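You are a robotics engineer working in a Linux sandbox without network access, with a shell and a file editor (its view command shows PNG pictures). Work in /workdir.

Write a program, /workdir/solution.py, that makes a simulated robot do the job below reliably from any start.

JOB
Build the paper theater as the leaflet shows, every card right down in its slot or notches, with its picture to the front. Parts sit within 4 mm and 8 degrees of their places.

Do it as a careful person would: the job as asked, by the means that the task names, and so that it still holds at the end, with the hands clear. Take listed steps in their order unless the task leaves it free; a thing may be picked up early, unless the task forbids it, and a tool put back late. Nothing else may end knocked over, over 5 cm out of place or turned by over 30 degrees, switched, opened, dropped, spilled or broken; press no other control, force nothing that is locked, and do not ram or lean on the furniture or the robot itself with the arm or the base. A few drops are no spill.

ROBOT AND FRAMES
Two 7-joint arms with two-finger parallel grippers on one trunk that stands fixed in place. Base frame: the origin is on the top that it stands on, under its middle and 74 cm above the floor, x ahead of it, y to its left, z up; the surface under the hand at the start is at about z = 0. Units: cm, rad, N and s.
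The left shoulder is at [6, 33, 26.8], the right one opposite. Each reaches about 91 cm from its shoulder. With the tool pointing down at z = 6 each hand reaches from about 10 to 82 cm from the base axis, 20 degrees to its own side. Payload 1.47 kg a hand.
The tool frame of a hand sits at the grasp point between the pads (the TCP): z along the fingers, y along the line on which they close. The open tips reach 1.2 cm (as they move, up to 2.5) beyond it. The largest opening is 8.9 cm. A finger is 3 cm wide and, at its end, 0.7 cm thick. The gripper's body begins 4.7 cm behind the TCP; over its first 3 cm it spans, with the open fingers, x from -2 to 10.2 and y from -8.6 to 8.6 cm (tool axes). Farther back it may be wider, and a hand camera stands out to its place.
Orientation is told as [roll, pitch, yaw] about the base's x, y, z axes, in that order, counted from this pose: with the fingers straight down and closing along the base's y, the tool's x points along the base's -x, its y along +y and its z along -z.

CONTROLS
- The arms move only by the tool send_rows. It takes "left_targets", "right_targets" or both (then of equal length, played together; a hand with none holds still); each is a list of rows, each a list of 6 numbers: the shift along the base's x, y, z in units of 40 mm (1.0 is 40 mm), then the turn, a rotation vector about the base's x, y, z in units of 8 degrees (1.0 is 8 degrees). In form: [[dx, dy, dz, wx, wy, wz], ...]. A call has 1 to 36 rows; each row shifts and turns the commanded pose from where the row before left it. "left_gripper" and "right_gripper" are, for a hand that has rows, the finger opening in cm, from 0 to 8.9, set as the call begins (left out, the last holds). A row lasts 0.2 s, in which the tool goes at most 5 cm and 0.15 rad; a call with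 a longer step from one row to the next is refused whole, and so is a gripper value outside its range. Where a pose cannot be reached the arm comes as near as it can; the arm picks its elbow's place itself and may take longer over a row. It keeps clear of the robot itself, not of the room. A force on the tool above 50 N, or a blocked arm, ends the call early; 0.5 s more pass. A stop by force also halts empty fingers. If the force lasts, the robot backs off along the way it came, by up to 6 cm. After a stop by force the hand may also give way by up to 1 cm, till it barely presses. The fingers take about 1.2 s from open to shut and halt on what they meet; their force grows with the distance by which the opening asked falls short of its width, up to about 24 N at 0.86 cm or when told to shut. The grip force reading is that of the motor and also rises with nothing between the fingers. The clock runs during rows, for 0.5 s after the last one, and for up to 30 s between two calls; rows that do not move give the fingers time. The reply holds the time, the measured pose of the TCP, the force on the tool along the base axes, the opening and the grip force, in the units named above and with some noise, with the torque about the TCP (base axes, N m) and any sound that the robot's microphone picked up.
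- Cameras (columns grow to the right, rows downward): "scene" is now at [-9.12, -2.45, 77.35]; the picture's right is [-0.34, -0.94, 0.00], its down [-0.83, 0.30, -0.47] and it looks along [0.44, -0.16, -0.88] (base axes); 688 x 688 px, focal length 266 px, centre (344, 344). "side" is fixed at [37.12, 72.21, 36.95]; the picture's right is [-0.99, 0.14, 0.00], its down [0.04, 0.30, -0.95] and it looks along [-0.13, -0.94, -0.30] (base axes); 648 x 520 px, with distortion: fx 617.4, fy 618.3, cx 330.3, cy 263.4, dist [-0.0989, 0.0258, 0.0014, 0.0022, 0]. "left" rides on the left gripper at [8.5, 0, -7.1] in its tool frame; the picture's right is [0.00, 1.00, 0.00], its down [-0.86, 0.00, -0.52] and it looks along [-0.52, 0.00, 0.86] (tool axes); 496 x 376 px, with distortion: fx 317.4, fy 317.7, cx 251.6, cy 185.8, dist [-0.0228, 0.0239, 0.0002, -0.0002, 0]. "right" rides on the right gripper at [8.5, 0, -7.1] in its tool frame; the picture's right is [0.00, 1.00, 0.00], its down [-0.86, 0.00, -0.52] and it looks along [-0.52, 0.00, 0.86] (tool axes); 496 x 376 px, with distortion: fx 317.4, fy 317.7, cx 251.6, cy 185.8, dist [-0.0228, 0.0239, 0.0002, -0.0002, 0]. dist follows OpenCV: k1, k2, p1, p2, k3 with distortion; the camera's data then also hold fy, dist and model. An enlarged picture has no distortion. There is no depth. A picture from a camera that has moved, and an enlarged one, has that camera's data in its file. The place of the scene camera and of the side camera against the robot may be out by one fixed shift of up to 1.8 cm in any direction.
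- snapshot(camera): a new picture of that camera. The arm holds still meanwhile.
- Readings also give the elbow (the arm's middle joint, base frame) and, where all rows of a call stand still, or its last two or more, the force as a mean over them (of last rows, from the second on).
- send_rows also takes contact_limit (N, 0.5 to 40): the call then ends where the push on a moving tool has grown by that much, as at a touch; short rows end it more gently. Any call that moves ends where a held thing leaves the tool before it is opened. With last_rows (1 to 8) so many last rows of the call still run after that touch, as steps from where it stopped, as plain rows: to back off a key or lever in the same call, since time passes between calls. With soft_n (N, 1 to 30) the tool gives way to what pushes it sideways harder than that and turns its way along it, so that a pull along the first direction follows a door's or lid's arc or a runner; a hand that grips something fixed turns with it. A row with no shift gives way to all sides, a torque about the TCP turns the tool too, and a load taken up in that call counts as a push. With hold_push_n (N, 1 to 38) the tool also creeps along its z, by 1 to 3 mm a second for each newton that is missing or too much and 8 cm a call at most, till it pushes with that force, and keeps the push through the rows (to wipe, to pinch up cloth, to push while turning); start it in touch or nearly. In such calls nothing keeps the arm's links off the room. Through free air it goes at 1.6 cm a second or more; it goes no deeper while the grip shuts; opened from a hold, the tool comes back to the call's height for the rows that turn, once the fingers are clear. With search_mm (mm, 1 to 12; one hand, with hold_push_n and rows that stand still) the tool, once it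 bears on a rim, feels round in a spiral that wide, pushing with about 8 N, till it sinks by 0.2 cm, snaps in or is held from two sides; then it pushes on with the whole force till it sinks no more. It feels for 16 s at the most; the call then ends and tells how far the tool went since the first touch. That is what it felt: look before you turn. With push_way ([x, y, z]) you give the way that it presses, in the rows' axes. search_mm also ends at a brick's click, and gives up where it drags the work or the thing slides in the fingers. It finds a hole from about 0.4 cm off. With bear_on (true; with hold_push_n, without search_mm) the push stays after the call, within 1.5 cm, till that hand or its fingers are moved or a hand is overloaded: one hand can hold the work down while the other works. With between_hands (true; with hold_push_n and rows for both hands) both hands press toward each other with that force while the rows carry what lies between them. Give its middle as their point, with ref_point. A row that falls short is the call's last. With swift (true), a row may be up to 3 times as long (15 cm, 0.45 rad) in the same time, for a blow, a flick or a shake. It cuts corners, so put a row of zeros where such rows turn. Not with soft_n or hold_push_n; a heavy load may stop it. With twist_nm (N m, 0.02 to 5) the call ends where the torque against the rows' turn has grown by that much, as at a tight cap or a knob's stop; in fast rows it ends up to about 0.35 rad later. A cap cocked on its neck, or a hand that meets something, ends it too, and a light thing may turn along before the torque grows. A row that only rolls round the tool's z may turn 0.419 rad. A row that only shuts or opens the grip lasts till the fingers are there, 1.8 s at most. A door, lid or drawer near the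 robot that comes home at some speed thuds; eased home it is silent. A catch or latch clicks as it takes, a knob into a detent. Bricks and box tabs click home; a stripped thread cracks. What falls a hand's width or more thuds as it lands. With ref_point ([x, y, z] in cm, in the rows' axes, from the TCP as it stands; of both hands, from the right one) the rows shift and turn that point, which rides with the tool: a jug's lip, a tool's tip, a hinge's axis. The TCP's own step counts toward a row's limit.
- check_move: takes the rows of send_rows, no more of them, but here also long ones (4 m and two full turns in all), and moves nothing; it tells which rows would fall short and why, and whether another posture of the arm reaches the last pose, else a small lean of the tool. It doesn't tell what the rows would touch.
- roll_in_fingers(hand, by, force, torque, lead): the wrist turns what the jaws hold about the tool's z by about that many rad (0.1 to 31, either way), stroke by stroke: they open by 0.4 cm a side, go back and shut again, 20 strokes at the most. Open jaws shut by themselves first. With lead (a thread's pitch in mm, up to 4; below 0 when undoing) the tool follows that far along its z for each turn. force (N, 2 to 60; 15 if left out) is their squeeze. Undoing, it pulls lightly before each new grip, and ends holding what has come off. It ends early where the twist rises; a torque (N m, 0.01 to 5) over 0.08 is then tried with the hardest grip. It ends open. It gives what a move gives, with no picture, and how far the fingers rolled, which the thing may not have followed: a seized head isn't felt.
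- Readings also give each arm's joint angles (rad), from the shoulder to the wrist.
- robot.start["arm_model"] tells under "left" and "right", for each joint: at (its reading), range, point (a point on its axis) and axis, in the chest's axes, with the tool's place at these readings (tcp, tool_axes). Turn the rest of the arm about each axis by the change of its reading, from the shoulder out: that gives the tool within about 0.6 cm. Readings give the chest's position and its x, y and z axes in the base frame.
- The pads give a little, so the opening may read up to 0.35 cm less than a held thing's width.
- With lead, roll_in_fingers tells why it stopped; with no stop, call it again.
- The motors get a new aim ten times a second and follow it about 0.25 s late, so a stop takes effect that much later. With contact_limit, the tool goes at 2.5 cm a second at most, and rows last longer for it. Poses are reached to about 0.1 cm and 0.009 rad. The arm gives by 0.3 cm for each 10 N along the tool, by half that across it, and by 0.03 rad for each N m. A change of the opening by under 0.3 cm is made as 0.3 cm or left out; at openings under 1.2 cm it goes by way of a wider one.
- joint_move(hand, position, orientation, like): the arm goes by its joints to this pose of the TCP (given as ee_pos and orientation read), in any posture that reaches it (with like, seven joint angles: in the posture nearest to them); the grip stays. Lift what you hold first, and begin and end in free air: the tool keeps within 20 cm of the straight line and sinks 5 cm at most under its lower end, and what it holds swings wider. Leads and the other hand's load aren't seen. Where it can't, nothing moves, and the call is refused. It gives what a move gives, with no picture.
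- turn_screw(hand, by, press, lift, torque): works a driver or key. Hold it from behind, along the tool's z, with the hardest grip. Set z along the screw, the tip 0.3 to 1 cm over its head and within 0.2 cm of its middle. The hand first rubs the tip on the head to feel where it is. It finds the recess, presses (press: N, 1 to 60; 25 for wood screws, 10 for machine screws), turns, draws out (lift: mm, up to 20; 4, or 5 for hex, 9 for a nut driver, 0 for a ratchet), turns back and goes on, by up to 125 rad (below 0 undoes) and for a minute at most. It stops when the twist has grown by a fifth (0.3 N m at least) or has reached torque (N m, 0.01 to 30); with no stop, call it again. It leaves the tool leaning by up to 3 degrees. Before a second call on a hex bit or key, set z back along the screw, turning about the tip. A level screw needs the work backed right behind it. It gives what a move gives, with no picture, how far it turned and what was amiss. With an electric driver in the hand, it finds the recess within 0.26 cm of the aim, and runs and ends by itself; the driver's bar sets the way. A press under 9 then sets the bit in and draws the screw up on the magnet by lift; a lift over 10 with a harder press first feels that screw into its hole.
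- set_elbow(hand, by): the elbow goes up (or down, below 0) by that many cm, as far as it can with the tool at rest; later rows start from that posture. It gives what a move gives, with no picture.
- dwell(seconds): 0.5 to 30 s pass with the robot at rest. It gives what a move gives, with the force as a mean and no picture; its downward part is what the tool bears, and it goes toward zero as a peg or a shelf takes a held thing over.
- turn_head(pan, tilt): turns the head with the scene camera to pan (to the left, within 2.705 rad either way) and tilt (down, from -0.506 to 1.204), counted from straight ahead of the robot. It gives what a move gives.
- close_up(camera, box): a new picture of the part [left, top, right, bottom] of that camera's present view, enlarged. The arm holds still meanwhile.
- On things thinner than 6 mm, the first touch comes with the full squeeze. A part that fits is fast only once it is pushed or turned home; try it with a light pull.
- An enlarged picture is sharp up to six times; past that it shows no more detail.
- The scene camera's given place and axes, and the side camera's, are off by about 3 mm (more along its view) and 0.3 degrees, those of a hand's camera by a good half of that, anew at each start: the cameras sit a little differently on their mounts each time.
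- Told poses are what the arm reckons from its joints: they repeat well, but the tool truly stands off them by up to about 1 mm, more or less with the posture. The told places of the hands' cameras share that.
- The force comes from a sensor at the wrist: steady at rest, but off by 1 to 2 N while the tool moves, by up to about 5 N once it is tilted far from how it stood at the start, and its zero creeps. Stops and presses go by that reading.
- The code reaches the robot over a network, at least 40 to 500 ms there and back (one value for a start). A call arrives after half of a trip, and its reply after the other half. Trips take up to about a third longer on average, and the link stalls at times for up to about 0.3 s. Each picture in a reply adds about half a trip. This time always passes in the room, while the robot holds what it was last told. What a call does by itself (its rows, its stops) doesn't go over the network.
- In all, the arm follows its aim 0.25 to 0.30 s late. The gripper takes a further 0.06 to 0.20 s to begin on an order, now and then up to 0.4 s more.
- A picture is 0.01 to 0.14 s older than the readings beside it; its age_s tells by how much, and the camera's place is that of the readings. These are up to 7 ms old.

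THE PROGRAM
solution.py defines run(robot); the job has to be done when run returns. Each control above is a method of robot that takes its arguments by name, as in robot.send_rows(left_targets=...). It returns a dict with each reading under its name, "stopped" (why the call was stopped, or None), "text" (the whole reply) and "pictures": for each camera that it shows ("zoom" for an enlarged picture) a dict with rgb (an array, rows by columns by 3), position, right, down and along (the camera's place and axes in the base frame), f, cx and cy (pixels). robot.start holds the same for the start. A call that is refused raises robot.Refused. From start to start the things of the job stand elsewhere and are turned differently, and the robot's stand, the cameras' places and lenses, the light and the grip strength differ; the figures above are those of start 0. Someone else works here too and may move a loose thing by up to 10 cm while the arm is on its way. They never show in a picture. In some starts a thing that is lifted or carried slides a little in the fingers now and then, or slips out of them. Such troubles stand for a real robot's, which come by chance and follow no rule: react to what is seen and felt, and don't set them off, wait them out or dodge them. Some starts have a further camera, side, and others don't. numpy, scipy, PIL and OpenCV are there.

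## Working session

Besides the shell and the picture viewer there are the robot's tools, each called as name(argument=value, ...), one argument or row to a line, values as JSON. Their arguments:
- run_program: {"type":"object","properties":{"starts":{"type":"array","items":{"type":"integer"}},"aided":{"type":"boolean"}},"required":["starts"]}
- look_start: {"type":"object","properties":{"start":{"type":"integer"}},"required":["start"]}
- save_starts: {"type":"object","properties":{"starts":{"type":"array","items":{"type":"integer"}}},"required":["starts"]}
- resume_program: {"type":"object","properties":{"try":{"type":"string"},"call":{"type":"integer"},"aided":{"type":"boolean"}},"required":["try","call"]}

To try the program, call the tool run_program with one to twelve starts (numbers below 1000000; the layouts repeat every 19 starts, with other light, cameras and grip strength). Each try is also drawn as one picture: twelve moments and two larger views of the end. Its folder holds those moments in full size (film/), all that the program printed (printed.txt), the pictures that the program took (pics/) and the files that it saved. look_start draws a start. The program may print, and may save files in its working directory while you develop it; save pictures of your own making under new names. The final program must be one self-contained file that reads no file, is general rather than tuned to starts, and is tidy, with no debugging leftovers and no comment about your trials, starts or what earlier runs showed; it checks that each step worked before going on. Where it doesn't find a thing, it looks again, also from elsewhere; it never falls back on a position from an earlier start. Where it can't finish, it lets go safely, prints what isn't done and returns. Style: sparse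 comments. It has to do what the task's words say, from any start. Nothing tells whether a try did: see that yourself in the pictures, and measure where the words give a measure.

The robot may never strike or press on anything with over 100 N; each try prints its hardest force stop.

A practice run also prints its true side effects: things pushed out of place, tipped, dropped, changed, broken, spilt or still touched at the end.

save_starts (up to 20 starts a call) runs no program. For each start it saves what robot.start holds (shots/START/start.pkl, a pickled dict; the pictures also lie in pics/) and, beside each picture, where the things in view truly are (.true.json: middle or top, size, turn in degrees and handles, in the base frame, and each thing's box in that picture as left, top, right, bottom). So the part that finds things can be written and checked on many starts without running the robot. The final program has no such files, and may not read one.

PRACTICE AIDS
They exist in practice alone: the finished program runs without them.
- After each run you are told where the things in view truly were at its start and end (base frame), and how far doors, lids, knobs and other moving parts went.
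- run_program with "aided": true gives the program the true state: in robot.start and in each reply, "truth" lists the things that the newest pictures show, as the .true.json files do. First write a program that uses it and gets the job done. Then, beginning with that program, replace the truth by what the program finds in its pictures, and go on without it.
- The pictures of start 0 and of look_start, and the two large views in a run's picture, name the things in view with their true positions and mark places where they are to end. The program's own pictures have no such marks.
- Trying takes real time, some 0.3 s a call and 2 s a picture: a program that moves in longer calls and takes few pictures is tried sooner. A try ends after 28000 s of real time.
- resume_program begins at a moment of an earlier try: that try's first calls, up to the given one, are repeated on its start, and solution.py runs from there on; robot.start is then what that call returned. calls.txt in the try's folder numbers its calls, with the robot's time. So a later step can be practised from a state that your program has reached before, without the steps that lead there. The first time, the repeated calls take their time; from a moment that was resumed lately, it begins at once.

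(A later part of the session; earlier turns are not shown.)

```bash
cd /workdir && cat src/e_job.py | sed -n 1,520p
```

```text
# ---------------------------------------------------------------- getting about

class Mover:
    """Moves the arms, one at a time, and keeps track of the card that one of them carries."""

    def __init__(self, robot):
        self.rig = Rig(robot)
        self.base, self.holders, self.cards = make_kit()
        self.boards = [self.base, *self.holders]
        self.planner = Planner(robot.start, self.base, self.cards)
        self.hand, self.card, self.hold = None, None, None
        self.trail = []

    def load(self, hand):
        """Points of the card that a hand carries, in its tool frame."""
        if self.card is not None and hand == self.hand:
            return apply(self.hold, self.card.points[::5])
        return None

    def note_place(self, card, pose):
        self.trail = [apply(pose, card.centre) * (1, 1, 0), *self.trail[:1]]

    def check_grip(self):
        self.note_place(self.card, self.rig.tool(self.hand) @ self.hold)
        if self.rig.opening(self.hand) < 0.12:
            self.card.berth, self.card = None, None
            raise Trouble("the card has slipped out of the fingers")

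    def clear_upward(self, hand):
        """Lifts a hand, and what it holds, above the cards."""
        lowest = self.planner.gaps(hand, self.rig.joints(hand)[None], self.load(hand))[2][0]
        if lowest < CRUISE - 2:
            self.rig.rise(hand, CRUISE - lowest)

    def swing(self, hand, posture, halvings=2):
        """Goes by the joints; a refused move is halved, and in the end gone in a straight line."""
        pose = self.planner.arms[hand].tool_poses(posture[None])[0]
        try:
            return self.rig.swing(hand, pose, posture)
        except Trouble:
            if not halvings:
                return self.rig.line(hand, [pose])
            return all(self.swing(hand, q, halvings - 1) for q in ((self.rig.joints(hand) + posture) / 2, posture))

    def travel(self, hand, posture):
        if np.abs(self.rig.joints(hand) - posture).max() < 0.03:
            return
        self.clear_upward(hand)
        load = self.load(hand)
        carried = knuckles(self.rig.opening(hand)) if load is None else load
        for q in self.planner.route(hand, self.rig.joints(hand), posture, carried):
            arrived = self.swing(hand, q)
            if load is not None:
                self.check_grip()
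            if not (arrived or self.rig.felt_a_drop() and self.swing(hand, q)):
                raise OutOfReach(f"the {hand} arm was stopped on its way")

    def park(self, *hands):
        for hand in hands:
            if np.abs(self.rig.joints(hand) - PARKED).max() > 0.3:
                self.travel(hand, PARKED)

    def go(self, hand, station):
        self.park(other_hand(hand))
        self.travel(hand, station.posture)

    def descend(self, hand, pose, plumb=0.4):
        """Goes down to a pose in free air; after a plumb stretch the arm's error is steady and can be allowed for."""
        for _ in range(2):
            if self.rig.line(hand, [shift(z=plumb) @ pose, pose], 0.5, 5, rest=1):
                self.rig.aim[hand] = self.rig.tool(hand)
                return
            self.rig.rise(hand, 0.5)
        raise Trouble("the hand met something on its way down")


# ---------------------------------------------------------------- looking

TABLE = ((30, -5), (24, 58))
BALL = 1.15 * np.vstack([np.eye(3), -np.eye(3), corners((-0.58, 0.58) * 3)])
PALE_FACED = ("fence",)
INSPECTION = (((50, 90, 130), 15), ((90, 270), -12))
# Bearings from which to look for a fallen card, and how sure of its pose one must be to stop after them.
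HUNT_ROUNDS = (((90, 270), 1.3), ((0, 180), 1.05), ((45, 135, 270), 0.9), ((90, 225, 315), 0.75))


class Surveyor(Mover):
    """Finds the boards, the cameras' errors and fallen cards."""

    def __init__(self, robot):
        super().__init__(robot)
        self.mount_error = {hand: np.eye(4) for hand in HANDS}
        self.head_error = {hand: np.eye(4) for hand in HANDS}
        self.overview = None

    def standing(self):
        return [card for card in self.cards if card.berth]

    def cards_on(self, board):
        return [(card, card.berth.local) for card in self.standing() if card.berth.board is board]

    def own_view(self, hand):
        """A hand camera's picture, without what the fingers and their card hide."""
        view, tool = self.rig.snapshot(hand), self.rig.tool(hand)
        view.pose = view.pose @ self.mount_error[hand]
        solids = hand_solids(tool, self.rig.opening(hand), 14)
        if self.load(hand) is not None:
            solids += card_solids(self.card, tool @ self.hold, lean=0)
        return view.behind(solids)

    def head_view(self, points, hand):
        """An enlarged picture from the head, placed as a hand's readings have it."""
        view = self.rig.close_up(apply(inverse(self.head_error[hand]), points))
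        view.pose = self.head_error[hand] @ view.pose
        return view

    def table_view(self, points):
        """A picture from the head without what the arms hide."""
        spheres = np.vstack([arm.spheres(self.rig.joints(hand)[None])[0] for hand, arm in self.planner.arms.items()])
        return self.head_view(points, HANDS[0]).behind([centre + radius * BALL for *centre, radius in spheres])

    def search(self, view, board):
        """Looks for a board in a picture: anywhere at first, later round its last place."""
        last, cards = board.pose, self.cards_on(board)
        guesses = list(board_guesses(view, board, *(TABLE if last is None else (last[:2, 3], (13, 13))), 3))
        fits = []
        for guess in guesses + ([] if last is None else [last]):
            for _ in range(3):
                guess = guess @ turn(z=np.pi)
                if last is not None and abs(wrap(yaw_of(guess) - yaw_of(last))) > 1.2:
                    continue
                fit = fit_board(view, board, guess, cards, 2)
                guess = levelled(fit.pose) if fit.quality > 0.65 else guess
                is_good = fit.quality > 0.65 + 8 / (fit.count + 1)
                if is_good and (last is not None or self.is_known_by_its_cards(view, fit, cards)):
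                    fits.append(fit)
        if fits:
            ranks = [fit.quality + fit.count / 500 - 0.4 * is_a_slot_off(view, board, fit.pose, cards) for fit in fits]
            board.pose, board.just_found = levelled(fits[np.argmax(ranks)].pose), True
        return bool(fits)

    @staticmethod
    def is_known_by_its_cards(view, fit, cards):
        if not cards:
            return fit.quality > 0.8 and fit.count > 70
        card, local = max(cards, key=lambda item: item[0].height)
        share, in_sight = max(tint_share(view, card, fit.pose @ local @ turn(x=lean)) for lean in (-0.06, 0, 0.06))
        return share > 0.35 and in_sight > 0.6

    def lookouts(self, near):
        """Pictures of the table, from the head and then from the hands."""
        for x, y in near:
            yield self.table_view(corners((x - 24, x + 24, y - 30, y + 30, 0, 2)))
        for x, y in near:
            for hand in sorted(HANDS, key=lambda hand: -y * self.planner.arms[hand].side):
                poses = [shift(x, y, 36) @ turn(z=deg(yaw)) @ shift(-12) @ TOOL_DOWN for yaw in (0, 60, -60, 180)]
                try:
                    self.go(hand, self.planner.best_station(hand, poses))
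                except OutOfReach:
                    continue
                if self.load(hand) is None:
                    self.rig.fingers(hand, WIDE_OPEN)
                yield self.own_view(hand)

    def find(self, *boards):
        self.park(*HANDS)
        near = [board.pose[:2, 3] for board in boards if board.pose is not None]
        missing = list(boards)
        for view in self.lookouts(near or [(30, -5), (30, 25), (28, -38)]):
            missing = [board for board in missing if not self.search(view, board)]
            if not missing:
                return
        raise NotFound(f"the {missing[0].name} was not found")

    def find_again(self, board):
        """A board that turns out to have stayed put keeps its pose, even if the next looks at it are poor."""
        last = board.pose
        self.find(board)
        if are_close(last, board.pose, 0.4, 0.025):
            board.pose, board.vouched_for = last, True

    def check_boards(self):
        """Looks from the head whether the boards still stand where they did."""
        self.park(*HANDS)
        view = self.table_view(np.vstack([apply(board.pose, corners((-11, 11, -9, 9, 0, 0))) for board in self.boards]))
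        for board in self.boards:
            if fit_board(view, board, board.pose, self.cards_on(board), 0).quality < 0.55:
                with contextlib.suppress(Trouble):
                    self.find_again(board)

    def look(self, hand, board):
        """Takes a board's pose anew from the hand above it."""
        view, last = self.own_view(hand), board.pose
        for reach in (0, 1.5):
            fit = fit_board(view, board, last, self.cards_on(board), reach)
            if fit.quality > (0.7 if board.just_found or not reach else 0.85) and fit.count > 10:
                board.pose, board.just_found = levelled(fit.pose), False
                return
        if not board.vouched_for:
            raise Moved(board)

    def calibrate_mount(self, hand):
        """Turns the hand above the bare base, which shows how its camera truly sits."""
        base = self.base
        x, y = base.pose[:2, 3]
        poses = [shift(max(x, 20), y, 22) @ turn(z=yaw) @ TOOL_DOWN for yaw in np.radians([0, 90, 180, 270])]
        posture = self.planner.best_station(hand, poses).posture
        self.park(other_hand(hand))
        self.rig.fingers(hand, WIDE_OPEN)
        views = []
        for roll in (-2.3, -0.77, 0.77, 2.3):
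            self.travel(hand, np.r_[posture[:6], roll])
            self.rig.pause(hand)
            views.append(self.own_view(hand))
        for view in views[::-1]:
            fits = [fit_board(view, base, base.pose @ turn(z=yaw), [], 3) for yaw in (0, np.pi)]
            error, fit = camera_fix(views, base, levelled(max(fits, key=lambda fit: fit.quality).pose))
            if fit.quality > 0.8:
                self.mount_error[hand], base.pose = self.mount_error[hand] @ error, fit.pose
                return
        raise Moved(base)

    def base_from_head(self):
        """Where the head camera, as it is told to sit, sees the bare base."""
        self.park(*HANDS)
        view = self.rig.close_up(apply(self.base.pose, corners((-14, 14, -11, 11, 0, 2))))
        fit = fit_board(view, self.base, self.base.pose, [], 3)
        for _ in range(3):
            fit = refine(view, fit.pose, board_edges(self.base, view.eye(fit.pose)), WOOD, (1, 1, 1, 1e-3, 1e-3, 0.01))
        if fit.quality < 0.7:
            raise Moved(self.base)
        return fit.pose

    def calibrate(self, hand):
        """Ties a hand's camera and the head camera to that hand's readings."""
        before = self.base_from_head()
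        self.calibrate_mount(hand)
        after = self.base_from_head()
        if norm(after[:2, 3] - before[:2, 3]) > 0.3 or norm(rotvec(inverse(before) @ after)) > 0.02:
            raise Moved(self.base)
        self.head_error[hand] = self.base.pose @ inverse(after)
        return True

    def sighting(self, view, middle, viewer=None):
        spheres = [MAST_SPHERES]
        for hand, arm in self.planner.arms.items():
            spheres.append(arm.spheres(self.rig.joints(hand)[None])[0, (arm.links < 6) | (hand != viewer)])
        return Sighting(view, self.boards, self.standing(), np.vstack(spheres) + (0, 0, 0, 1.2), middle)

    def survey(self):
        """Takes the view of the whole table, by which other things are later told from a fallen card."""
        self.find(*self.holders)
        self.overview = self.sighting(self.head_view(corners((-10, 55, -55, 50, 0, 0)), HANDS[0]), np.array([25, 0, 0]))
        return True

    def nearer_hand(self, place):
        return min(HANDS, key=lambda hand: norm(self.planner.arms[hand].points[0] - place))

    def hand_sightings(self, hand, aim, bearings, slant=15):
        """Sightings of a place along bearings that count from the slots of the nearest board."""
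        yaw = yaw_of(min(self.boards, key=lambda board: norm(board.pose[:3, 3] - aim)).pose)
        self.rig.fingers(hand, WIDE_OPEN)
        for bearing in bearings:
            station = self.planner.view_station(hand, aim, yaw + deg(bearing), deg(slant))
            if station.posture is not None:
                with contextlib.suppress(OutOfReach):
                    self.go(hand, station)
                    self.rig.pause(hand)
                    yield self.sighting(self.own_view(hand), aim, hand)

    def astray(self):
        """Looks at the theater from the front and from above; gives the cards that are not right down, and how."""
        self.check_boards()
        middle = apply(self.base.pose, (0, 0, 5))
        hand, marks = self.nearer_hand(middle), {card: [] for card in self.cards if card.home}
        for bearings, slant in INSPECTION:
            for sighting in self.hand_sightings(hand, middle, bearings, slant):
                fit = fit_board(sighting.view, self.base, self.base.pose, self.cards_on(self.base), 0)
                if fit.quality > 0.65:
                    self.base.pose = levelled(fit.pose)
                    for card in marks:
                        others = [other for other in self.standing() if other is not card]
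                        marks[card].append(rim_marks(sighting.view, card, others))
        found = []
        for card in filter(marks.get, marks):
            shown, in_sight = sum(marks[card])
            shares = shown / (in_sight + 5)
            if in_sight[0] > 12 and shares[0] < max(shares.max() - 0.06, 0 if card.name in PALE_FACED else 0.17):
                found.append((card, card.stances()[shares.argmax() if shares.max() > 0.17 else 0]))
        return found

    def hunt(self, card, middle, doubted):
        """Looks round a place from ever more sides; gives how sure it is, the card's pose and the sightings."""
        hunt, aim = Hunt(card, middle, self.boards, self.overview), middle
        hand = self.nearer_hand(middle)
        self.park(*HANDS)
        hunt.add(self.sighting(self.head_view(middle + corners((-22, 22, -22, 22, 0, 0)), hand), middle))
        for bearings, wanted in HUNT_ROUNDS:
            for sighting in self.hand_sightings(hand, aim * (1, 1, 0) + (0, 0, 2), bearings):
                hunt.add(sighting)
            pose, rank, lead = hunt.verdict(self.standing(), doubted)
            sureness, centre = rank + min(lead, 0.4), apply(pose, card.centre)
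            if sureness > wanted and norm((centre - aim)[:2]) < 10 and len(hunt.sightings) > 1:
                break
            aim = centre if sureness > 0.7 else middle
        return sureness, pose, hunt.sightings

    def locate(self, card, tried):
        """Hunts for a card where it was last held, then before that, then all over the table."""
        places = self.trail + [np.array([x, y, 0.0]) for x, y in ((14, 0), (30, 25), (30, -28), (40, 0))]
        self.check_boards()
        results = []
        for middle, wanted in zip(places, np.linspace(1.1, 0.55, len(places))):
            results.append(self.hunt(card, middle, tried.poses))
            sureness, pose, sightings = max(results, key=lambda result: result[0])
            if sureness > min(wanted, 0.6 if card.jolts or tried.vain_hunts > 5 else 1.1):
                return pose, sightings
            tried.vain_hunts += 1
        raise GivenUp(f"the {card.name} has dropped and was not found")


# ---------------------------------------------------------------- the job

SEATED = 0.3
ATTEMPTS = 50
MOST_JOLTS = 3
INSPECTED_AFTER = ("fence", "right rail", "cloud hanger")
SLOT_TRIES = [(0, 0), (0, 0.11), (0, -0.11), (0.22, 0.05), (-0.22, -0.05), (0, 0.22), (0, -0.22),
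              (-0.22, 0.1), (0.22, -0.1)]
NOTCH_TRIES = [(0, 0), (0.25, 0), (-0.25, 0), (0, 0.25), (0, -0.25)]


class Record:
    """What has been tried with the card at hand."""

    def __init__(self, card):
        self.plans, self.tools, self.poses = [], [], []
        self.misses = self.dead_ends = self.vain_hunts = 0
        self.presses = max(card.jolts - 1, 0)
        self.origin = card.rests[0]


class Builder(Surveyor):
    """Takes each card to its place."""

    def __init__(self, robot):
        super().__init__(robot)
        self.plan = self.tried = None

    def shut_on(self, card, hand, hold, opening):
        """Shuts the fingers; tells whether they hold a card, which may still be askew between them."""
        self.rig.fingers(hand, 0)
        if not 0.12 < self.rig.opening(hand) < max(0.7, opening - 0.8):
            self.rig.fingers(hand, opening)
            return False
        self.hand, self.card, self.hold = hand, card, hold
        self.tried.misses, card.stance = 0, np.eye(4)
        return True

    def lift(self, way_out):
        self.rig.rise(self.hand, way_out[2], 0.4, way_out[:2])
        self.check_grip()
        self.card.berth = None
        self.clear_upward(self.hand)
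        self.check_grip()

    def pick(self, card):
        self.plan = plan = self.planner.plan(card, self.tried.plans)
        hand, berth = plan.hand, card.berth
        self.rig.fingers(hand, pick_opening(card))
        self.go(hand, plan.pick)
        self.look(hand, berth.board)
        self.tried.origin, self.trail = berth, []
        self.note_place(card, berth.pose)
        fingers_in = card.height - apply(inverse(plan.hold), corners(hand_boxes(0)[0]))[:, 2].min()
        try:
            self.descend(hand, berth.pose @ shift(z=fingers_in + 1) @ inverse(plan.hold))
            self.look(hand, berth.board)
            self.descend(hand, berth.pose @ inverse(plan.hold), fingers_in + 0.6)
            if not self.shut_on(card, hand, plan.hold, pick_opening(card)):
                raise Trouble("the fingers did not close on the card")
        except (Moved, OutOfReach):
            raise
        except Trouble:
            self.tried.plans.append(plan)
            card.berth = None
            raise
        self.lift((0, 0, berth.depth + 0.7))

    def show(self):
        """Holds the card up to the head camera, if need be both ways round, to see how it sits in the fingers."""
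        hand, card = self.hand, self.card
        ends = [self.rig.joints(hand)] + ([self.plan.landing.station.posture] if self.plan.landing.berth else [])
        margin = 7 if self.tried.misses % 2 else 3.5
        around = corners((-card.half_width - margin, card.half_width + margin, 0, 0, -margin, card.height + margin))
        stations = self.planner.show_stations(hand, self.load(hand))
        for station in sorted(stations, key=lambda station: norm(station.posture - ends).sum()):
            self.go(hand, station)
            self.rig.pause(hand)
            self.check_grip()
            tool = self.rig.tool(hand)
            view = self.head_view(apply(tool @ self.hold, around), hand)
            tool = fit_finger(view, tool)
            fit = fit_held(view.behind(hand_solids(tool, 0.3)), card, tool, self.hold)
            if fit.quality > (0.68 if self.tried.misses > 1 else 0.76):
                self.hold = inverse(tool) @ fit.pose
                card.facing_known = True
                return
        raise Trouble("the head camera does not make out the card in the fingers")

    def tool_for(self, pose):
        return pose @ inverse(self.hold)

    def height_above(self, pose):
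        """How far the held card is above a pose."""
        return (inverse(pose) @ self.rig.tool(self.hand) @ self.hold)[2, 3]

    def slant(self, berth):
        """How a card leans as it enters: a long foot goes in by one corner, and the slot guides the rest."""
        if not berth.is_slot or self.card.half_foot < 5:
            return np.eye(4)
        corner = math.copysign(self.card.half_foot, apply(inverse(self.hold), (1, 0, 0))[0])
        return shift(corner) @ turn(y=0.4 / corner) @ shift(-corner)

    def push(self, path, limit, goal, enough):
        """Pushes the card along a path, again after a stop while that gains ground; gives its height above a goal."""
        above = np.inf
        while True:
            through = self.rig.line(self.hand, [self.tool_for(pose) for pose in path], 0.12, limit)
            self.check_grip()
            before, above, path = above, self.height_above(goal), path[-1:]
            if through or not enough < above < before - 0.05:
                return above

    def feed_in(self, berth, goal, early):
        """Pushes the card to a goal; where it lands on a rim, lifts it and tries a little aside."""
        slant, rim = self.slant(berth), berth.depth - early
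        inward, entry = (0.1 if early else 0.35) * np.sign(slant[2, 0]), max(rim - 0.55, 0.1)
        felt_rim = rim
        for aside in SLOT_TRIES if berth.is_slot else NOTCH_TRIES:
            aim = goal @ shift(*aside)
            path = [aim @ shift(inward, 0, rim + 0.6) @ slant, aim @ shift(z=0 if early else -0.3)]
            if any(aside):
                self.descend(self.hand, shift(z=0.2) @ self.tool_for(path[0]), 0.3)
            if inward:
                corner = self.push([path[0], aim @ shift(inward, 0, entry) @ slant], 3.5, goal @ slant, entry + 0.15)
                path[:1] = aim @ shift(z=entry) @ slant, aim @ shift(z=max(rim - 0.9, 0))
            if not inward or corner < rim - 0.2:
                above = self.push(path, 8, goal, 0.15 if early else 0.25)
                if above < min(0.7, felt_rim - 0.25):
                    return above
                felt_rim = np.clip(above, felt_rim, rim + 0.12)
            above = self.height_above(goal)
            self.rig.rise(self.hand, max(rim + 1.1 + slant[2, 3] - above, 0.5), 0.5)
            if above > rim + slant[2, 3] + 0.45:
                raise Trouble("the card has slid in the fingers")
        raise Trouble("the card does not go in")

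    def place(self, landing):
        hand, card, berth, release = self.hand, self.card, landing.berth, landing.release
        self.go(hand, landing.station)
        self.rig.pause(hand)
        self.check_grip()
        self.look(hand, berth.board)
        early = release[2, 3]
        self.descend(hand, self.tool_for(berth.pose @ release @ shift(z=berth.depth - early + 1.2) @ self.slant(berth)))
        self.look(hand, berth.board)
        above = early + self.feed_in(berth, berth.pose @ release, early)
        self.rig.fingers(hand, RELEASE_OPENING)
        pushed_squarely = abs(inverse(self.hold)[0, 3]) < 5
        card.berth, card.home, self.card = berth, berth in card.seats and abs(above) < 0.25 and pushed_squarely, None
        self.rig.rise(hand, 3, 0.6)
        self.clear_upward(hand)

    def press_home(self, card):
        """Presses on a card's top with shut fingertips, and feels whether it is right down."""
        hand, tool, station = self.planner.press_plan(card, {hand: self.rig.joints(hand) for hand in HANDS})
        self.rig.fingers(hand, 0)
        self.go(hand, station)
        self.look(hand, card.berth.board)
        self.tried.presses += 1
        touching, tip = card.berth.pose @ tool, apply(tool, (0, 0, TIP))
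        cocked, card.stance = card.berth.pose[:3, :3] @ (apply(card.stance, tip) - tip), np.eye(4)
        self.rig.line(hand, [shift(*cocked[:2], card.berth.depth + 0.6) @ touching], 0.5, 5, rest=1)
        if norm(cocked[:2]) > 0.1:
            # Friction would lock a cocked card, unless the fingertips go along with its top.
            self.rig.line(hand, [shift(*cocked) @ shift(z=0.1) @ touching, touching], 0.12, 6)
        for force in (4, 10):
            self.rig.line(hand, [shift(z=-0.6) @ touching], 0.12, force)
            above = self.rig.tool(hand)[2, 3] - touching[2, 3]
            if above < 0.2:
                break
        self.rig.rise(hand, 2, 0.6)
        self.clear_upward(hand)
        if abs(above) > SEATED:
            self.note_place(card, card.berth.pose)
            card.berth = None
            raise Trouble("the card is not right down in its place")
        card.home = True

    def lay_down(self):
        """Lays the held card flat on the table."""
        hand, terrain = self.hand, Terrain(self.boards, self.standing(), [self.overview])
        station = laying_station(self.planner, terrain, self.card, hand, self.hold)
        self.go(hand, station)
        self.rig.line(hand, [station.low], 0.5, 4)
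        self.check_grip()
        self.rig.fingers(hand, 3)
        self.card = None
        self.rig.line(hand, [self.rig.aim[hand] @ shift(z=-7)], 1)
        self.clear_upward(hand)

    def put_down(self, card):
        """Sets the held card in its seat; if it does not go in as it is held, in a holder, or else on the table."""
        seats = card.seats if self.tried.misses < 2 else []
        rests = card.rests if self.tried.misses < 4 else []
        landing = self.planner.landing(card, self.hand, self.hold, seats, rests)
        if landing.berth is not self.plan.landing.berth:
```

```bash
cd /workdir && cat src/e_job.py | sed -n 520,720p; cat src/d_rig.py
```

```text
        if landing.berth is not self.plan.landing.berth:
            self.tried.plans.append(self.plan)
        if landing.berth:
            self.place(landing)
        else:
            self.lay_down()

    def berth_at(self, card, pose):
        """The seat or the holder's slot in which a card stands upright at this pose, if any."""
        for seat in card.seats:
            if card.mismatch(pose, seat.pose) < (1.2 if self.tried.presses < 2 else 0.35) and self.tried.presses < 4:
                return seat
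        origin = self.tried.origin
        for holder in self.holders:
            local = inverse(holder.pose) @ pose
            for _, v, _ in holder.slots:
                places = [shift(local[0, 3], v, 0.5) @ turn(z=yaw) for yaw in (0, np.pi)]
                for place in sorted(places, key=lambda place: place[0, 0] * -origin.local[0, 0]):
                    if card.mismatch(local, place) < 0.4 + 0.04 * card.height:
                        return Berth(holder, place, origin.depth)
        return None

    def seize(self, card, grasp, way_out):
        """Moves the open fingers over the edge of a fallen card, and lifts it."""
        self.plan = plan = grasp.plan
        hand = plan.hand
        self.tried.tools.append((hand, grasp.tool))
        self.rig.fingers(hand, grasp.opening)
        self.go(hand, plan.pick)
        self.descend(hand, plan.pick.low)
        if not self.rig.line(hand, [grasp.tool], 0.3, 4):
            self.rig.aim[hand] = self.rig.tool(hand)
            self.rig.line(hand, [self.rig.aim[hand] @ shift(z=-0.12)])
        short = (inverse(self.rig.tool(hand)) @ grasp.tool)[2, 3]
        if not self.shut_on(card, hand, shift(z=short) @ plan.hold, grasp.opening):
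            self.rig.line(hand, [plan.pick.low], 0.5)
            raise Trouble("the fingers did not close on the fallen card")
        self.lift(way_out)

    def drag(self, slide):
        """Slides a lying card along with the fingertips; gives the motion that they made."""
        hand, first = slide.hand, slide.tools[0]
        self.tried.tools.append((hand, first))
        self.rig.fingers(hand, 0)
        self.go(hand, slide.station)
        self.descend(hand, shift(z=2) @ first)
        if not self.rig.line(hand, [shift(z=-1.5) @ first], 0.1, 6):
            self.rig.wipe(hand, slide.tools, slide.bears_down)
        motion = self.rig.tool(hand) @ inverse(first)
        self.rig.rise(hand, 2, 0.5)
        self.clear_upward(hand)
        return motion

    def recover(self, card):
        """Finds a lost card, and takes it up or gets it to where it can be taken."""
        pose, sightings = self.locate(card, self.tried)
        self.tried.poses.append(pose)
        self.trail = []
        self.note_place(card, pose)
        card.berth = self.berth_at(card, pose)
        if card.berth:
            card.facing_known &= card.berth in card.seats or are_close(card.berth.pose, self.tried.origin.pose, 3, 0.1)
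            return
        card.facing_known = False
        terrain = Terrain(self.boards, self.standing(), [self.overview, *sightings], apply(pose, card.fine))
        salvage = Salvage(self.planner, card, pose, terrain, self.tried.tools)
        grasp = salvage.grasp()
        is_easy = grasp.plan and grasp.plan.landing.berth and grasp.cost - grasp.plan.landing.cost < 11
        slide = None if is_easy else salvage.slide()
        if slide:
            self.note_place(card, self.drag(slide) @ pose)
        elif grasp.plan:
            self.seize(card, grasp, salvage.way_out(grasp.tool))
        else:
            self.tried.dead_ends += 1
            raise (Trouble if self.tried.dead_ends < 6 else GivenUp)(f"no hand gets at the fallen {card.name}")

    def advance(self, card):
        """Takes a card a stage nearer home from wherever it has got to; tells whether it is there."""
        if self.card is None and card.berth is None:
            self.recover(card)
        elif self.card is None and card.berth in card.seats:
            self.press_home(card)
        else:
            try:
                if self.card is None:
                    self.pick(card)
                if self.tried.misses < 5:
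                    self.show()
                self.put_down(card)
            except Moved:
                raise
            except Trouble as trouble:
                self.tried.misses += 1
                if isinstance(trouble, OutOfReach):
                    self.tried.plans.append(self.plan)
                raise
        return card.home

    def persist(self, step, *arguments):
        """Repeats a step until it tells that it is through."""
        last, moved, vain_searches = "it took too many attempts", None, 0
        for _ in range(ATTEMPTS):
            try:
                for board in self.boards:
                    board.vouched_for = False
                if moved:
                    self.find_again(moved)
                    moved = None
                if step(*arguments):
                    return
            except Moved as trouble:
                moved = trouble.board
            except Trouble as trouble:
                last = str(trouble)
                vain_searches += isinstance(trouble, NotFound)
                if vain_searches > 4:
                    break
        raise GivenUp(last)

    def prepare(self):
        self.park(*HANDS)
        self.rig.face_the_table()
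        self.find(*self.boards)
        for hand in HANDS:
            self.persist(self.calibrate, hand)
        self.persist(self.survey)

    def take_down(self, card):
        """Takes a card back from the theater to its holder."""
        seats, card.seats, card.home = card.seats, card.rests, False
        try:
            self.bring_home(card)
        finally:
            card.seats, card.home = seats, False

    def bring_home(self, card):
        self.tried = Record(card)
        self.persist(self.advance, card)

    def put_right(self, card):
        """Presses home a card that has been jolted in its seat; if that does not help, it counts as fallen."""
        is_stuck = card.jolts > 2
        for other in self.cards[:self.cards.index(card):-1]:
            if other.home and not other.berth.is_slot and (is_stuck or not list(self.planner.press_tools(card))):
                self.take_down(other)
        self.trail = []
        self.note_place(card, card.berth.pose)
        seat, card.berth = card.berth, None if is_stuck else card.berth
        try:
            self.bring_home(card)
        except GivenUp:
            if self.card is not None:
                raise
            card.berth, card.jolts = seat, MOST_JOLTS + 1

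    def inspect(self):
        with contextlib.suppress(Trouble):
            for card, stance in self.astray():
                card.home, card.stance, card.jolts = False, stance, card.jolts + 1

    def build(self):
        self.prepare()
        while left := [card for card in self.cards if not card.home and card.jolts <= MOST_JOLTS]:
            card = left[0]
            is_jolted = card.berth in card.seats
            (self.put_right if is_jolted else self.bring_home)(card)
            if is_jolted or self.tried.poses or card.name in INSPECTED_AFTER:
                self.inspect()
        if not all(card.home for card in self.cards):
            raise GivenUp("a card has left its place and could not be put back")

    def withdraw(self):
        """Lays down any card that is still held, and takes the hands away."""
        if self.card is not None:
            with contextlib.suppress(Trouble):
                self.lay_down()
        for hand in HANDS:
            with contextlib.suppress(Trouble):
                self.park(hand)


def run(robot):
    builder = Builder(robot)
    try:
        builder.build()
    except (Trouble, GivenUp) as trouble:
        missing = ", ".join(card.name for card in builder.cards if not card.home)
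        print(f"Not finished, because {trouble}. Not in place: {missing}.")
    builder.withdraw()


# ---------------------------------------------------------------- the robot's controls

ROW_UNIT = np.repeat([4, deg(8)], 3)
ROW_GRAIN = np.repeat([0.01, 0.002], 3)


class Rig:
    """The robot's controls and readings in terms of poses."""

    def __init__(self, robot):
        self.robot = robot
        self.state = dict(robot.start)
        self.aim = {hand: self.tool(hand) for hand in HANDS}
        self.head = None

    def call(self, control, **arguments):
        try:
            reply = getattr(self.robot, control)(**arguments)
        except self.robot.Refused as refusal:
            raise Trouble(f"{control} was refused: {refusal}") from refusal
        self.state.update(reply)
        return reply

    def tool(self, hand):
        pose = shift(*self.state[f"{hand}_ee_pos"])
        pose[:3, :3] = Rotation.from_euler("xyz", self.state[f"{hand}_orientation"]).as_matrix()
        return pose @ TOOL_DOWN

    def joints(self, hand):
        return np.array(self.state[f"{hand}_joint angles"])

    def opening(self, hand):
        return self.state[f"{hand}_opening"]

    def rows(self, hand, rows, **options):
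        """Sends rows; tells whether all of them were played."""
        options = {name: value for name, value in options.items() if value is not None}
        for first in range(0, len(rows), 36):
            options[f"{hand}_targets"] = np.asarray(rows[first:first + 36], float).tolist()
            if self.call("send_rows", **options)["stopped"]:
                return False
        return True

    def steps(self, hand, poses, pace):
        """Rows that go straight from pose to pose, so many cm each, and the poses that they pass."""
        rows, passed = [], [self.aim[hand]]
        for end in poses:
            start = passed[-1]
            way, twist = end[:3, 3] - start[:3, 3], rotvec(end @ inverse(start))
            count = max(1, math.ceil(norm(way) / pace), math.ceil(norm(twist) / min(0.12, 0.06 * pace)))
            path = np.round(np.linspace(0, np.r_[way, twist], count + 1) / ROW_GRAIN) * ROW_GRAIN
            rows.extend(np.diff(path, axis=0) / ROW_UNIT)
            passed += [shift(*start[:3, 3]) @ nudge(move) @ shift(*-start[:3, 3]) @ start for move in path[1:]]
        return rows, passed

    def settle(self, hand, aim):
        """Notes where the arm now aims, which its readings show only roughly; tells whether it is there."""
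        there = are_close(aim, self.tool(hand), 0.6, 0.025)
        self.aim[hand] = aim if there else self.tool(hand)
        return there

    def line(self, hand, poses, pace=2.5, limit=None, rest=0):
        """Goes through poses; tells whether it got through without a touch."""
        rows, passed = self.steps(hand, poses, pace)
        if not self.rows(hand, rows + [np.zeros(6)] * rest, contact_limit=limit):
            tool = self.tool(hand)
            nearest = min(passed, key=lambda pose: norm((pose - tool)[:3, 3]) + 20 * norm(rotvec(inverse(pose) @ tool)))
            self.settle(hand, shift(z=tool[2, 3] - nearest[2, 3]) @ nearest)
            return False
        if not self.settle(hand, passed[-1]):
            raise OutOfReach(f"the {hand} arm fell short")
        return True

    def wipe(self, hand, poses, bear_down):
        """From a touch, goes level through poses, bearing down by the arm's own give or else just clear."""
        up, limit = (-0.4, 24) if bear_down else (0.07, 4)
        self.rows(hand, [np.r_[0, 0, up / 2, 0, 0, 0] / ROW_UNIT] * 2)
        for _ in range(5):
            self.aim[hand] = start = self.tool(hand)
            ahead = shift(z=start[2, 3] - poses[0, 2, 3]) @ poses[norm((poses[:-1] - start)[:, :2, 3]).argmin() + 1:]
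            through = self.rows(hand, self.steps(hand, ahead, 0.5)[0], contact_limit=limit)
            if through or are_close(start, self.tool(hand), 0.3, 1):
                break
        self.aim[hand] = self.tool(hand)

    def rise(self, hand, by, pace=2.5, aside=(0, 0)):
        """Lifts the tool as far as it will go."""
        with contextlib.suppress(OutOfReach):
            self.line(hand, [shift(*aside, by) @ self.aim[hand]], pace)

    def fingers(self, hand, opening):
        self.rows(hand, [np.zeros(6)] * 3, **{f"{hand}_gripper": opening})

    def pause(self, hand):
        self.rows(hand, [np.zeros(6)])

    def swing(self, hand, pose, posture):
        """Goes by the joints; tells whether it got there unhindered."""
        angles = Rotation.from_matrix((pose @ TOOL_DOWN)[:3, :3]).as_euler("xyz")
        reply = self.call("joint_move", hand=hand, position=pose[:3, 3].tolist(), orientation=angles.tolist(),
                          like=posture.tolist())
        return self.settle(hand, pose) and not reply["stopped"]

    def felt_a_drop(self):
        return "left the tool" in (self.state.get("stopped") or "")

    def snapshot(self, camera):
        return View(self.call("snapshot", camera=camera)["pictures"][camera])

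    def face_the_table(self):
        self.call("turn_head", pan=0.0, tilt=1.0)
        self.head = self.snapshot("scene")

    def close_up(self, points):
        """An enlarged scene picture that takes in some points."""
        pixels = self.head.project(points)
        size = np.array(self.head.rgb.shape[1::-1])
        half = np.clip(np.ptp(pixels, axis=0).max() / 2, size.min() / 12, size.min() / 2)
        middle = np.clip((pixels.min(0) + pixels.max(0)) / 2, half, size - half)
        box = np.round(np.r_[middle - half, middle + half]).astype(int).tolist()
        return View(self.call("close_up", camera="scene", box=box)["pictures"]["zoom"])
```

```bash
cd /workdir && cat /tmp/q.py; ls runs | tail -12; grep -n "" runs/066_start118/log.txt | tail -80 | cut -c1-220
```

```text
import pickle,numpy as np,sys
np.set_printoptions(precision=2,suppress=True,linewidth=200)
d=pickle.load(open('runs/%s/log.pkl'%sys.argv[1],'rb')); h=sys.argv[4]
for n,name,k,r in d['log']:
    if int(sys.argv[2])<=n<=int(sys.argv[3]):
        t=k.get(h+'_targets'); 
        print(n,name,{a:b for a,b in k.items() if 'targets' not in a and a not in('like','position','orientation')},(len(t),np.sum(t,0)*[4,4,4,8,8,8]) if t else '')
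        if 'refused' not in r: print('     t',r['t'],r[h+'_ee_pos'],r[h+'_orientation'],'F',r[h+'_ft_force'],'T',r[h+'_ft_torque'],'q',r[h+'_joint angles'],'o',r[h+'_opening'],(r.get('stopped') or '')[:150],[ (a,r[a]) for a in r if 'hear' in a or 'reach' in a])
064_start110
064_start111
064_start112
064_start113
064_start114
065_start113
066_start115
066_start116
066_start117
066_start118
066_start119
066_start120
309:    picture False front toward camera True
310:    picture True front toward camera True
311:    picture True front toward camera True
312:    picture True front toward camera False
313:    picture True front toward camera False
314:    picture True front toward camera False
315:    picture False front toward camera True
316:    picture False front toward camera True
317:    picture True front toward camera True
318:    picture True front toward camera True
319:    picture True front toward camera False
320:    picture True front toward camera False
321:    picture True front toward camera False
322:  #833 show q0.96 d [0.095 0.129] 0.13° raw [-0.03 -0.15]
323:  #839 laid down [23.992 -3.938  0.   ]
324:>> recover moon hanger #839 t2418
325:   ! #853 find: NotFound the theater base was not found
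326:  #864 verdict n3 r0.63 l0.04 c(16.3 -10.7 2.3) n[-0.02  0.06 -1.  ] up[ 0.06 -1.   -0.07] mid [16.5 -9.1  2.4] T[27.5, -3.6, 0.2] y-84 t90
327:  #871 verdict n5 r1.02 l0.06 c(26.0 -3.9 0.2) n[-0.  0. -1.] up[-0.99 -0.1   0.  ] mid [27.6 -4.   0.2] T[27.5, -3.6, 0.2] y-84 t90
328:  #882 verdict n3 r0.61 l0.02 c(16.7 -10.5 2.7) n[-0.    0.05 -1.  ] up[ 0.07 -1.   -0.05] mid [16.9 -9.   2.7] T[27.5, -3.6, 0.2] y-84 t90
329:  #889 verdict n5 r0.95 l0.37 c(23.9 -3.7 0.3) n[ 0.01 -0.    1.  ] up[ 0.99  0.1  -0.01] mid [22.4 -4.1  0.3] T[27.5, -3.6, 0.2] y-84 t90
330:  no grasp
331:  slide right c6.3 n12 press lean 25 edge -15.13 turn -0 to c(34.4 2.9 0.3) n[ 0.01 -0.    1.  ] up[ 0.99  0.1  -0.01]
332:    #893 line STOP z3.12 err [-0.57 -0.02 -1.3 ] [ 1. -3.  3.] F [0.9, 0.0, 0.4] 0.0 6
333:    #895 wiped err [-0.06 -0.03 -0.34] [ 5. -9.  7.] F [-2.4, -3.0, 4.2]
334:>> recover moon hanger #897 t2590
335:   ! #911 find: NotFound the theater base was not found
336:  #923 verdict n3 r1.57 l0.75 c(32.8 0.5 0.2) n[ 0. -0.  1.] up[-0.99 -0.16  0.  ] mid [34.3  1.   0.2] T[34.3, 0.9, 0.2] y-81 t90
337:  no grasp
338:  slide right c5.8 n98 press lean 0 edge -15.13 turn 0 to c(-11.2 -50.7 0.2) n[ 0. -0.  1.] up[-0.99 -0.16  0.  ]
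339:    #931 line STOP z2.72 err [ 0.05 -0.   -1.47] [-2.  2.  2.] F [0.5, -0.9, 0.2] 0.0 6
340:    #940 wiped err [ 0.22 -0.18 -0.04] [-1. -3.  3.] F [5.5, -1.0, 11.2]
341:>> recover moon hanger #942 t2759
342:   ! #955 find: NotFound the theater base was not found
343:  #959 verdict n1 r1.45 l0.35 c(-10.4 -51.3 0.2) n[0. 0. 1.] up[-1.  -0.1  0. ] mid [ -8.9 -50.9   0.2] T[-8.9, -50.6, 0.2] y-84 t90
344:  #960 verdict n1 r1.45 l0.35 c(-10.4 -51.3 0.2) n[0. 0. 1.] up[-1.  -0.1  0. ] mid [ -8.9 -50.9   0.2] T[-8.9, -50.6, 0.2] y-84 t90
345:  #961 verdict n1 r1.45 l0.35 c(-10.4 -51.3 0.2) n[0. 0. 1.] up[-1.  -0.1  0. ] mid [ -8.9 -50.9   0.2] T[-8.9, -50.6, 0.2] y-84 t90
346:  #962 verdict n1 r1.45 l0.35 c(-10.4 -51.3 0.2) n[0. 0. 1.] up[-1.  -0.1  0. ] mid [ -8.9 -50.9   0.2] T[-8.9, -50.6, 0.2] y-84 t90
347:  no grasp
348:  slide right c5.6 n9 shove lean 25 edge -15.13 turn 20 to c(-12.6 -50.9 0.2) n[-0.  0.  1.] up[-0.9  -0.43  0.  ]
349:    #967 line STOP z2.85 err [ 0.64  0.01 -1.33] [ 1. -3.  1.] F [0.5, -0.5, 0.3] 0.0 6
350:    #969 wiped err [-0.05  0.02  0.03] [-5. -9. -2.] F [0.6, -0.1, -0.9]
351:>> recover moon hanger #971 t2842
352:   ! #984 find: NotFound the theater base was not found
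353:  #988 verdict n1 r1.31 l0.36 c(-12.4 -50.9 0.2) n[0. 0. 1.] up[-0.88 -0.48  0.  ] mid [-11.1 -49.9   0.2] T[-11.1, -49.5, 0.2] y-61 t90
354:  #989 verdict n1 r1.31 l0.36 c(-12.4 -50.9 0.2) n[0. 0. 1.] up[-0.88 -0.48  0.  ] mid [-11.1 -49.9   0.2] T[-11.1, -49.5, 0.2] y-61 t90
355:  #990 verdict n1 r1.31 l0.36 c(-12.4 -50.9 0.2) n[0. 0. 1.] up[-0.88 -0.48  0.  ] mid [-11.1 -49.9   0.2] T[-11.1, -49.5, 0.2] y-61 t90
356:  #991 verdict n1 r1.31 l0.36 c(-12.4 -50.9 0.2) n[0. 0. 1.] up[-0.88 -0.48  0.  ] mid [-11.1 -49.9   0.2] T[-11.1, -49.5, 0.2] y-61 t90
357:  grasp right c6.9 lean 0 tip(-6.2 5.4) pitch -0 z[ 0.88  0.48 -0.  ] -> theater base
358:    #996 line STOP z0.14 err [-0.01 -0.01 -0.21] [-0.  1. -2.] F [-0.5, -0.3, -0.8] 1.69 4
359:  #998 shut True 0.29 [0.7, 0.2, 1.7]
360:   REFUSED #1001 joint_move right [-0.74 -0.05 -0.17  2.07  0.18  1.99  2.14] it found no way there; nothing moved
361:    picture False front toward camera False
362:    picture False front toward camera False
363:    picture True front toward camera False
364:    picture True front toward camera False
365:    picture True front toward camera True
366:    picture True front toward camera True
367:    picture True front toward camera True
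368:    picture False front toward camera False
369:    picture False front toward camera False
370:    picture True front toward camera False
371:    picture True front toward camera False
372:    picture True front toward camera True
373:    picture True front toward camera True
374:    picture True front toward camera True
375:  #1006 show q0.99 d [-0.309 -0.571] -0.33° raw [-0.31 -0.22]
376:   ! #1009 look: Moved the theater base is not where it was
377:   ! #1021 find: NotFound the theater base was not found
378:   ! #1033 find: NotFound the theater base was not found
379:   ! #1045 find: NotFound the theater base was not found
380:   ! #1057 find: NotFound the theater base was not found
381:   ! #1069 find: NotFound the theater base was not found
382:Not finished, because the theater base was not found. Not in place: moon hanger, cloud hanger.
383:    #1071 line STOP z5.46 err [ 0.05 -3.48  3.52] [ 1.  0. -0.] F [0.6, 0.6, 0.6] 0.29 4
384:  #1074 laid down [  3.996 -19.959   0.   ]
385:    #1075 swing posture off [ 0.735  0.678  0.023 -0.299  2.697 -3.299 -2.394]
386:   REFUSED #1076 joint_move right [-0.   -1.36  0.08  2.4  -0.02  1.57 -0.76] it found no way there; nothing moved
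387:TRUTH bad=6: BAD night -0.16 0.33 0.30 y0 t3 | hill 0.05 0.01 0.05 y0 t0 | pine 0.08 0.12 -0.05 y0 t1 | cottage 0.10 0.06 0.05 y0 t0 | hedgehog 0.01 -0.02 -0.00 y0 t0 | toadstool 0.03 0.00 -0.04 y0 t1 | fence 0.05 -0
388:END t3094 calls 1080 pics 207 cpu 580
```

```bash
cd /workdir && grep -v "picture " runs/066_start118/log.txt | grep -n "" | sed -n '/#79[0-9]/,/#839/p' | cut -c1-240 | head -50; python3 /tmp/q.py 066_start118 824 840 right | cut -c1-330
```

```text
268:  #793 inspected views 5 night 0.86+0.38/380 hill 0.95+0.18/352 pine 0.64+0.05/153 cottage 0.81+0.32/141 hedgehog 0.72+0.05/93 toadstool 0.55-0.01/56 fence 0.55+0.13/223 stage 0.82+0.04/386 left 0.82+0.17/242 right 0.74+0.13/233 
269:== moon hanger #793 t2297 right cost 0.5 lean -0 u 0.0
270:  #798 look (26.11 -26.00 -79.08°) q1.00 n295 reach 0 d(0.10 -0.02 0.04°)
271:  #800 look (26.10 -25.95 -79.06°) q0.88 n245 reach 0 d(-0.06 -0.00 0.02°)
272:  #807 show q0.93 d [ 0.042 -0.001] 0.06° raw [0.09 0.27]
273:  HARNESS drop base 0.26
274:   ! #811 advance: Trouble the card has slipped out of the fingers
275:>> recover moon hanger #811 t2338
276:  #823 verdict n3 r1.10 l0.30 c(13.0 -7.7 11.8) n[-1.    0.03  0.01] up[ 0.    0.54 -0.84] mid [13.  -8.3 13.3] T[12.9, -8.3, 13.1] y-92 t147
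277:  grasp right c23.5 lean -150 tip(3.0 2.3) pitch 0 z[-0.01  0.05 -1.  ] -> None
278:  slide None
279:  #828 shut True 0.29 [0.0, -0.2, 0.0]
280:  #833 show q0.96 d [0.095 0.129] 0.13° raw [-0.03 -0.15]
281:  #839 laid down [23.992 -3.938  0.   ]
824 send_rows {'right_gripper': 1.7} (3, array([0., 0., 0., 0., 0., 0.]))
     t 2372.1 [10.07, -5.24, 24.46] [0.0, -0.002, -0.007] F [0.3, 0.1, 0.0] T [-0.02, 0.01, -0.01] q [1.429, -0.686, -0.003, 2.583, -0.003, 1.243, -1.705] o 1.73  []
825 joint_move {'hand': 'right'} 
     t 2374.3 [12.94, -11.76, 24.5] [0.014, -0.047, 1.543] F [0.3, -0.1, -0.1] T [0.01, 0.02, -0.01] q [2.182, -1.264, -0.606, 2.686, -0.581, 1.595, -2.756] o 1.73  []
826 send_rows {'contact_limit': 5} (14, array([ 0.  ,  0.  , -6.05,  0.  ,  0.  ,  0.  ]))
     t 2378.0 [12.99, -11.82, 18.44] [0.012, -0.047, 1.539] F [0.2, 0.0, 0.1] T [0.0, 0.01, -0.01] q [2.126, -1.293, -0.733, 2.843, -0.707, 1.47, -2.754] o 1.73  []
827 send_rows {'contact_limit': 4} (12, array([-0.06,  0.19, -3.32,  0.23,  0.11,  0.11]))
     t 2381.3 [12.9, -11.59, 15.1] [0.014, -0.054, 1.539] F [0.0, -0.3, -0.1] T [0.04, -0.02, -0.02] q [2.089, -1.272, -0.826, 2.918, -0.796, 1.372, -2.756] o 1.73  []
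828 send_rows {'right_gripper': 0} (3, array([0., 0., 0., 0., 0., 0.]))
     t 2383.4 [12.89, -11.58, 15.11] [0.014, -0.056, 1.539] F [0.0, -0.2, 0.0] T [0.02, -0.02, -0.02] q [2.089, -1.272, -0.826, 2.918, -0.798, 1.372, -2.756] o 0.29  []
829 send_rows {} (18, array([0., 0., 7., 0., 0., 0.]))
     t 2387.9 [12.87, -11.59, 22.17] [0.014, -0.056, 1.539] F [-0.1, 0.3, -0.6] T [-0.02, -0.01, -0.01] q [2.155, -1.276, -0.646, 2.752, -0.623, 1.534, -2.758] o 0.29  []
830 send_rows {} (3, array([0.  , 0.  , 7.27, 0.  , 0.  , 0.  ]))
     t 2389.4 [12.91, -11.61, 29.45] [0.014, -0.054, 1.54] F [0.5, 0.2, -1.0] T [-0.02, 0.02, -0.01] q [2.211, -1.208, -0.527, 2.545, -0.504, 1.677, -2.761] o 0.29  []
831 joint_move {'hand': 'right'} 
     t 2393.2 [15.01, -9.0, 28.96] [-0.522, 0.005, -1.92] F [0.2, 0.0, -0.3] T [-0.01, 0.0, 0.02] q [0.995, -0.682, -0.171, 2.498, 0.382, 1.511, -0.412] o 0.29  []
832 send_rows {} (1, array([0., 0., 0., 0., 0., 0.]))
     t 2394.2 [15.03, -9.0, 28.99] [-0.522, 0.005, -1.918] F [0.4, 0.0, -0.5] T [0.01, 0.05, 0.02] q [0.997, -0.682, -0.173, 2.496, 0.38, 1.513, -0.414] o 0.29  []
833 close_up {'camera': 'scene', 'box': [324, 309, 515, 500]} Traceback (most recent call last):
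  File "/tmp/q.py", line 8, in <module>
    if 'refused' not in r: print('     t',r['t'],r[h+'_ee_pos'],r[h+'_orientation'],'F',r[h+'_ft_force'],'T',r[h+'_ft_torque'],'q',r[h+'_joint angles'],'o',r[h+'_opening'],(r.get('stopped') or '')[:150],[ (a,r[a]) for a in r if 'hear' in a or 'reach' in a])
                                          ~^^^^^
KeyError: 't'
```

```bash
cd /workdir && grep -v "picture " runs/066_start118/log.txt | grep -n "" | sed -n '/#38[0-9]/,/#42[0-9]/p' | cut -c1-240 | head -30; python3 /tmp/q.py 066_start118 399 407 right | cut -c1-330
```

```text
128:    #381 line STOP z3.62 err [-0.04  0.07 -1.69] [ 2. -0. -2.] F [-0.4, 0.2, 0.8] 0.0 6
129:    #383 wiped err [-0.06 -0.09 -0.22] [-2. -4. -5.] F [-0.2, -0.3, -0.1]
130:>> recover fence #385 t1024
131:  #397 verdict n3 r1.55 l0.40 c(26.6 -4.6 0.2) n[-0. -0.  1.] up[-0.9   0.43 -0.  ] mid [26.4 -4.5  0.2] T[26.4, -4.5, 0.2] y64 t90
132:  no grasp
133:  slide right c4.0 n6 press lean 0 edge -15.13 turn 0 to c(31.2 -4.8 0.2) n[-0. -0.  1.] up[-0.9   0.43 -0.  ]
134:    #402 line STOP z2.73 err [ 0.03 -0.06 -1.48] [-2.  0. -3.] F [-0.1, -0.5, 0.8] 0.0 6
135:   STOP #404 send_rows stopped in row 10 (right hand): the force on the tool passed its limit at 50 N (the readings are from after the stop); the commanded pose is now the measured one
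136:    #405 wiped err [-0.    0.01 -0.02] [-0.  2.  4.] F [-0.1, -0.2, -0.2]
137:>> recover fence #407 t1092
138:  #419 verdict n3 r1.51 l0.30 c(29.9 -4.6 0.2) n[-0. -0.  1.] up[-0.9   0.44 -0.  ] mid [29.7 -4.5  0.2] T[29.6, -4.5, 0.2] y64 t90
139:  no grasp
140:  slide right c3.9 n9 shove lean 0 edge -15.13 turn -40 to c(32.1 -6.5 0.2) n[-0. -0.  1.] up[-0.4   0.92 -0.  ]
141:    #424 line STOP z2.43 err [-0.02  0.04 -1.48] [ 2. -0. -2.] F [0.2, 0.5, 0.3] 0.0 6
399 joint_move {'hand': 'right'} 
     t 1067.0 [26.69, -4.6, 22.49] [0.002, 0.0, -3.142] F [-0.7, 0.0, 0.1] T [-0.02, -0.12, 0.0] q [0.864, -0.398, 0.07, 2.44, 0.03, 1.1, 0.915] o 0.0  []
400 send_rows {'contact_limit': 5} (36, array([  0.  ,   0.  , -17.75,   0.  ,   0.  ,   0.  ]))
     t 1075.1 [26.68, -4.64, 4.79] [0.002, 0.0, -3.139] F [0.3, -0.1, 0.1] T [0.0, 0.02, 0.0] q [0.833, -0.017, 0.11, 2.676, 0.003, 0.485, 0.935] o 0.0  []
401 send_rows {'contact_limit': 5} (1, array([0., 0., 0., 0., 0., 0.]))
     t 1076.2 [26.67, -4.64, 4.79] [0.002, 0.0, -3.139] F [0.2, 0.0, 0.0] T [-0.02, 0.01, 0.0] q [0.833, -0.017, 0.11, 2.676, 0.003, 0.485, 0.935] o 0.0  []
402 send_rows {'contact_limit': 6} (36, array([ 0.  , -0.01, -3.54,  0.11,  0.  , -0.11]))
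     t 1081.8 [26.7, -4.59, 2.73] [0.002, 0.0, -3.139] F [-0.1, -0.5, 0.8] T [0.02, -0.01, 0.0] q [0.829, 0.054, 0.11, 2.679, -0.016, 0.41, 0.949] o 0.0 stopped in row 23 (right hand): the force on the tool changed by as much as was asked; the commanded pose now lies on the row's line, as far along as  []
403 send_rows {} (2, array([ 0. ,  0. , -0.4,  0. ,  0. ,  0. ]))
     t 1083.1 [26.71, -4.58, 2.72] [0.0, 0.0, -3.139] F [-2.8, -2.0, 10.5] T [-0.04, 0.08, -0.02] q [0.827, 0.056, 0.11, 2.679, -0.014, 0.408, 0.946] o 0.0  []
404 send_rows {'contact_limit': 24} (11, array([ 4.49, -0.19,  0.  ,  0.  ,  0.  , -0.11]))
     t 1085.8 [29.9, -4.69, 2.72] [0.0, 0.0, 3.136] F [0.5, -0.1, 0.5] T [-0.02, 0.04, 0.0] q [0.785, 0.103, 0.08, 2.613, -0.019, 0.426, 0.89] o 0.0 stopped in row 10 (right hand): the force on the tool passed its limit at 50 N (the readings are from after the stop); the commanded pose is now the m []
405 send_rows {'contact_limit': 24} (4, array([ 1.3 , -0.08,  0.  ,  0.  ,  0.  ,  0.34]))
     t 1087.5 [31.2, -4.76, 2.73] [0.0, -0.002, -3.138] F [-0.1, -0.2, -0.2] T [0.0, -0.03, -0.01] q [0.768, 0.124, 0.072, 2.583, -0.019, 0.436, 0.852] o 0.0  []
406 send_rows {} (5, array([0., 0., 2., 0., 0., 0.]))
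     t 1089.3 [31.14, -4.78, 4.72] [0.0, 0.0, -3.138] F [0.1, -0.3, -0.6] T [0.01, -0.01, -0.01] q [0.764, 0.059, 0.077, 2.583, -0.007, 0.501, 0.843] o 0.0  []
407 send_rows {} (8, array([ 0. ,  0. , 17.6,  0. ,  0. ,  0. ]))
     t 1091.8 [31.17, -4.8, 22.41] [-0.001, 0.0, -3.138] F [0.1, 0.4, -0.4] T [-0.08, -0.02, -0.01] q [0.747, -0.304, 0.087, 2.361, 0.03, 1.08, 0.812] o 0.0  []
```

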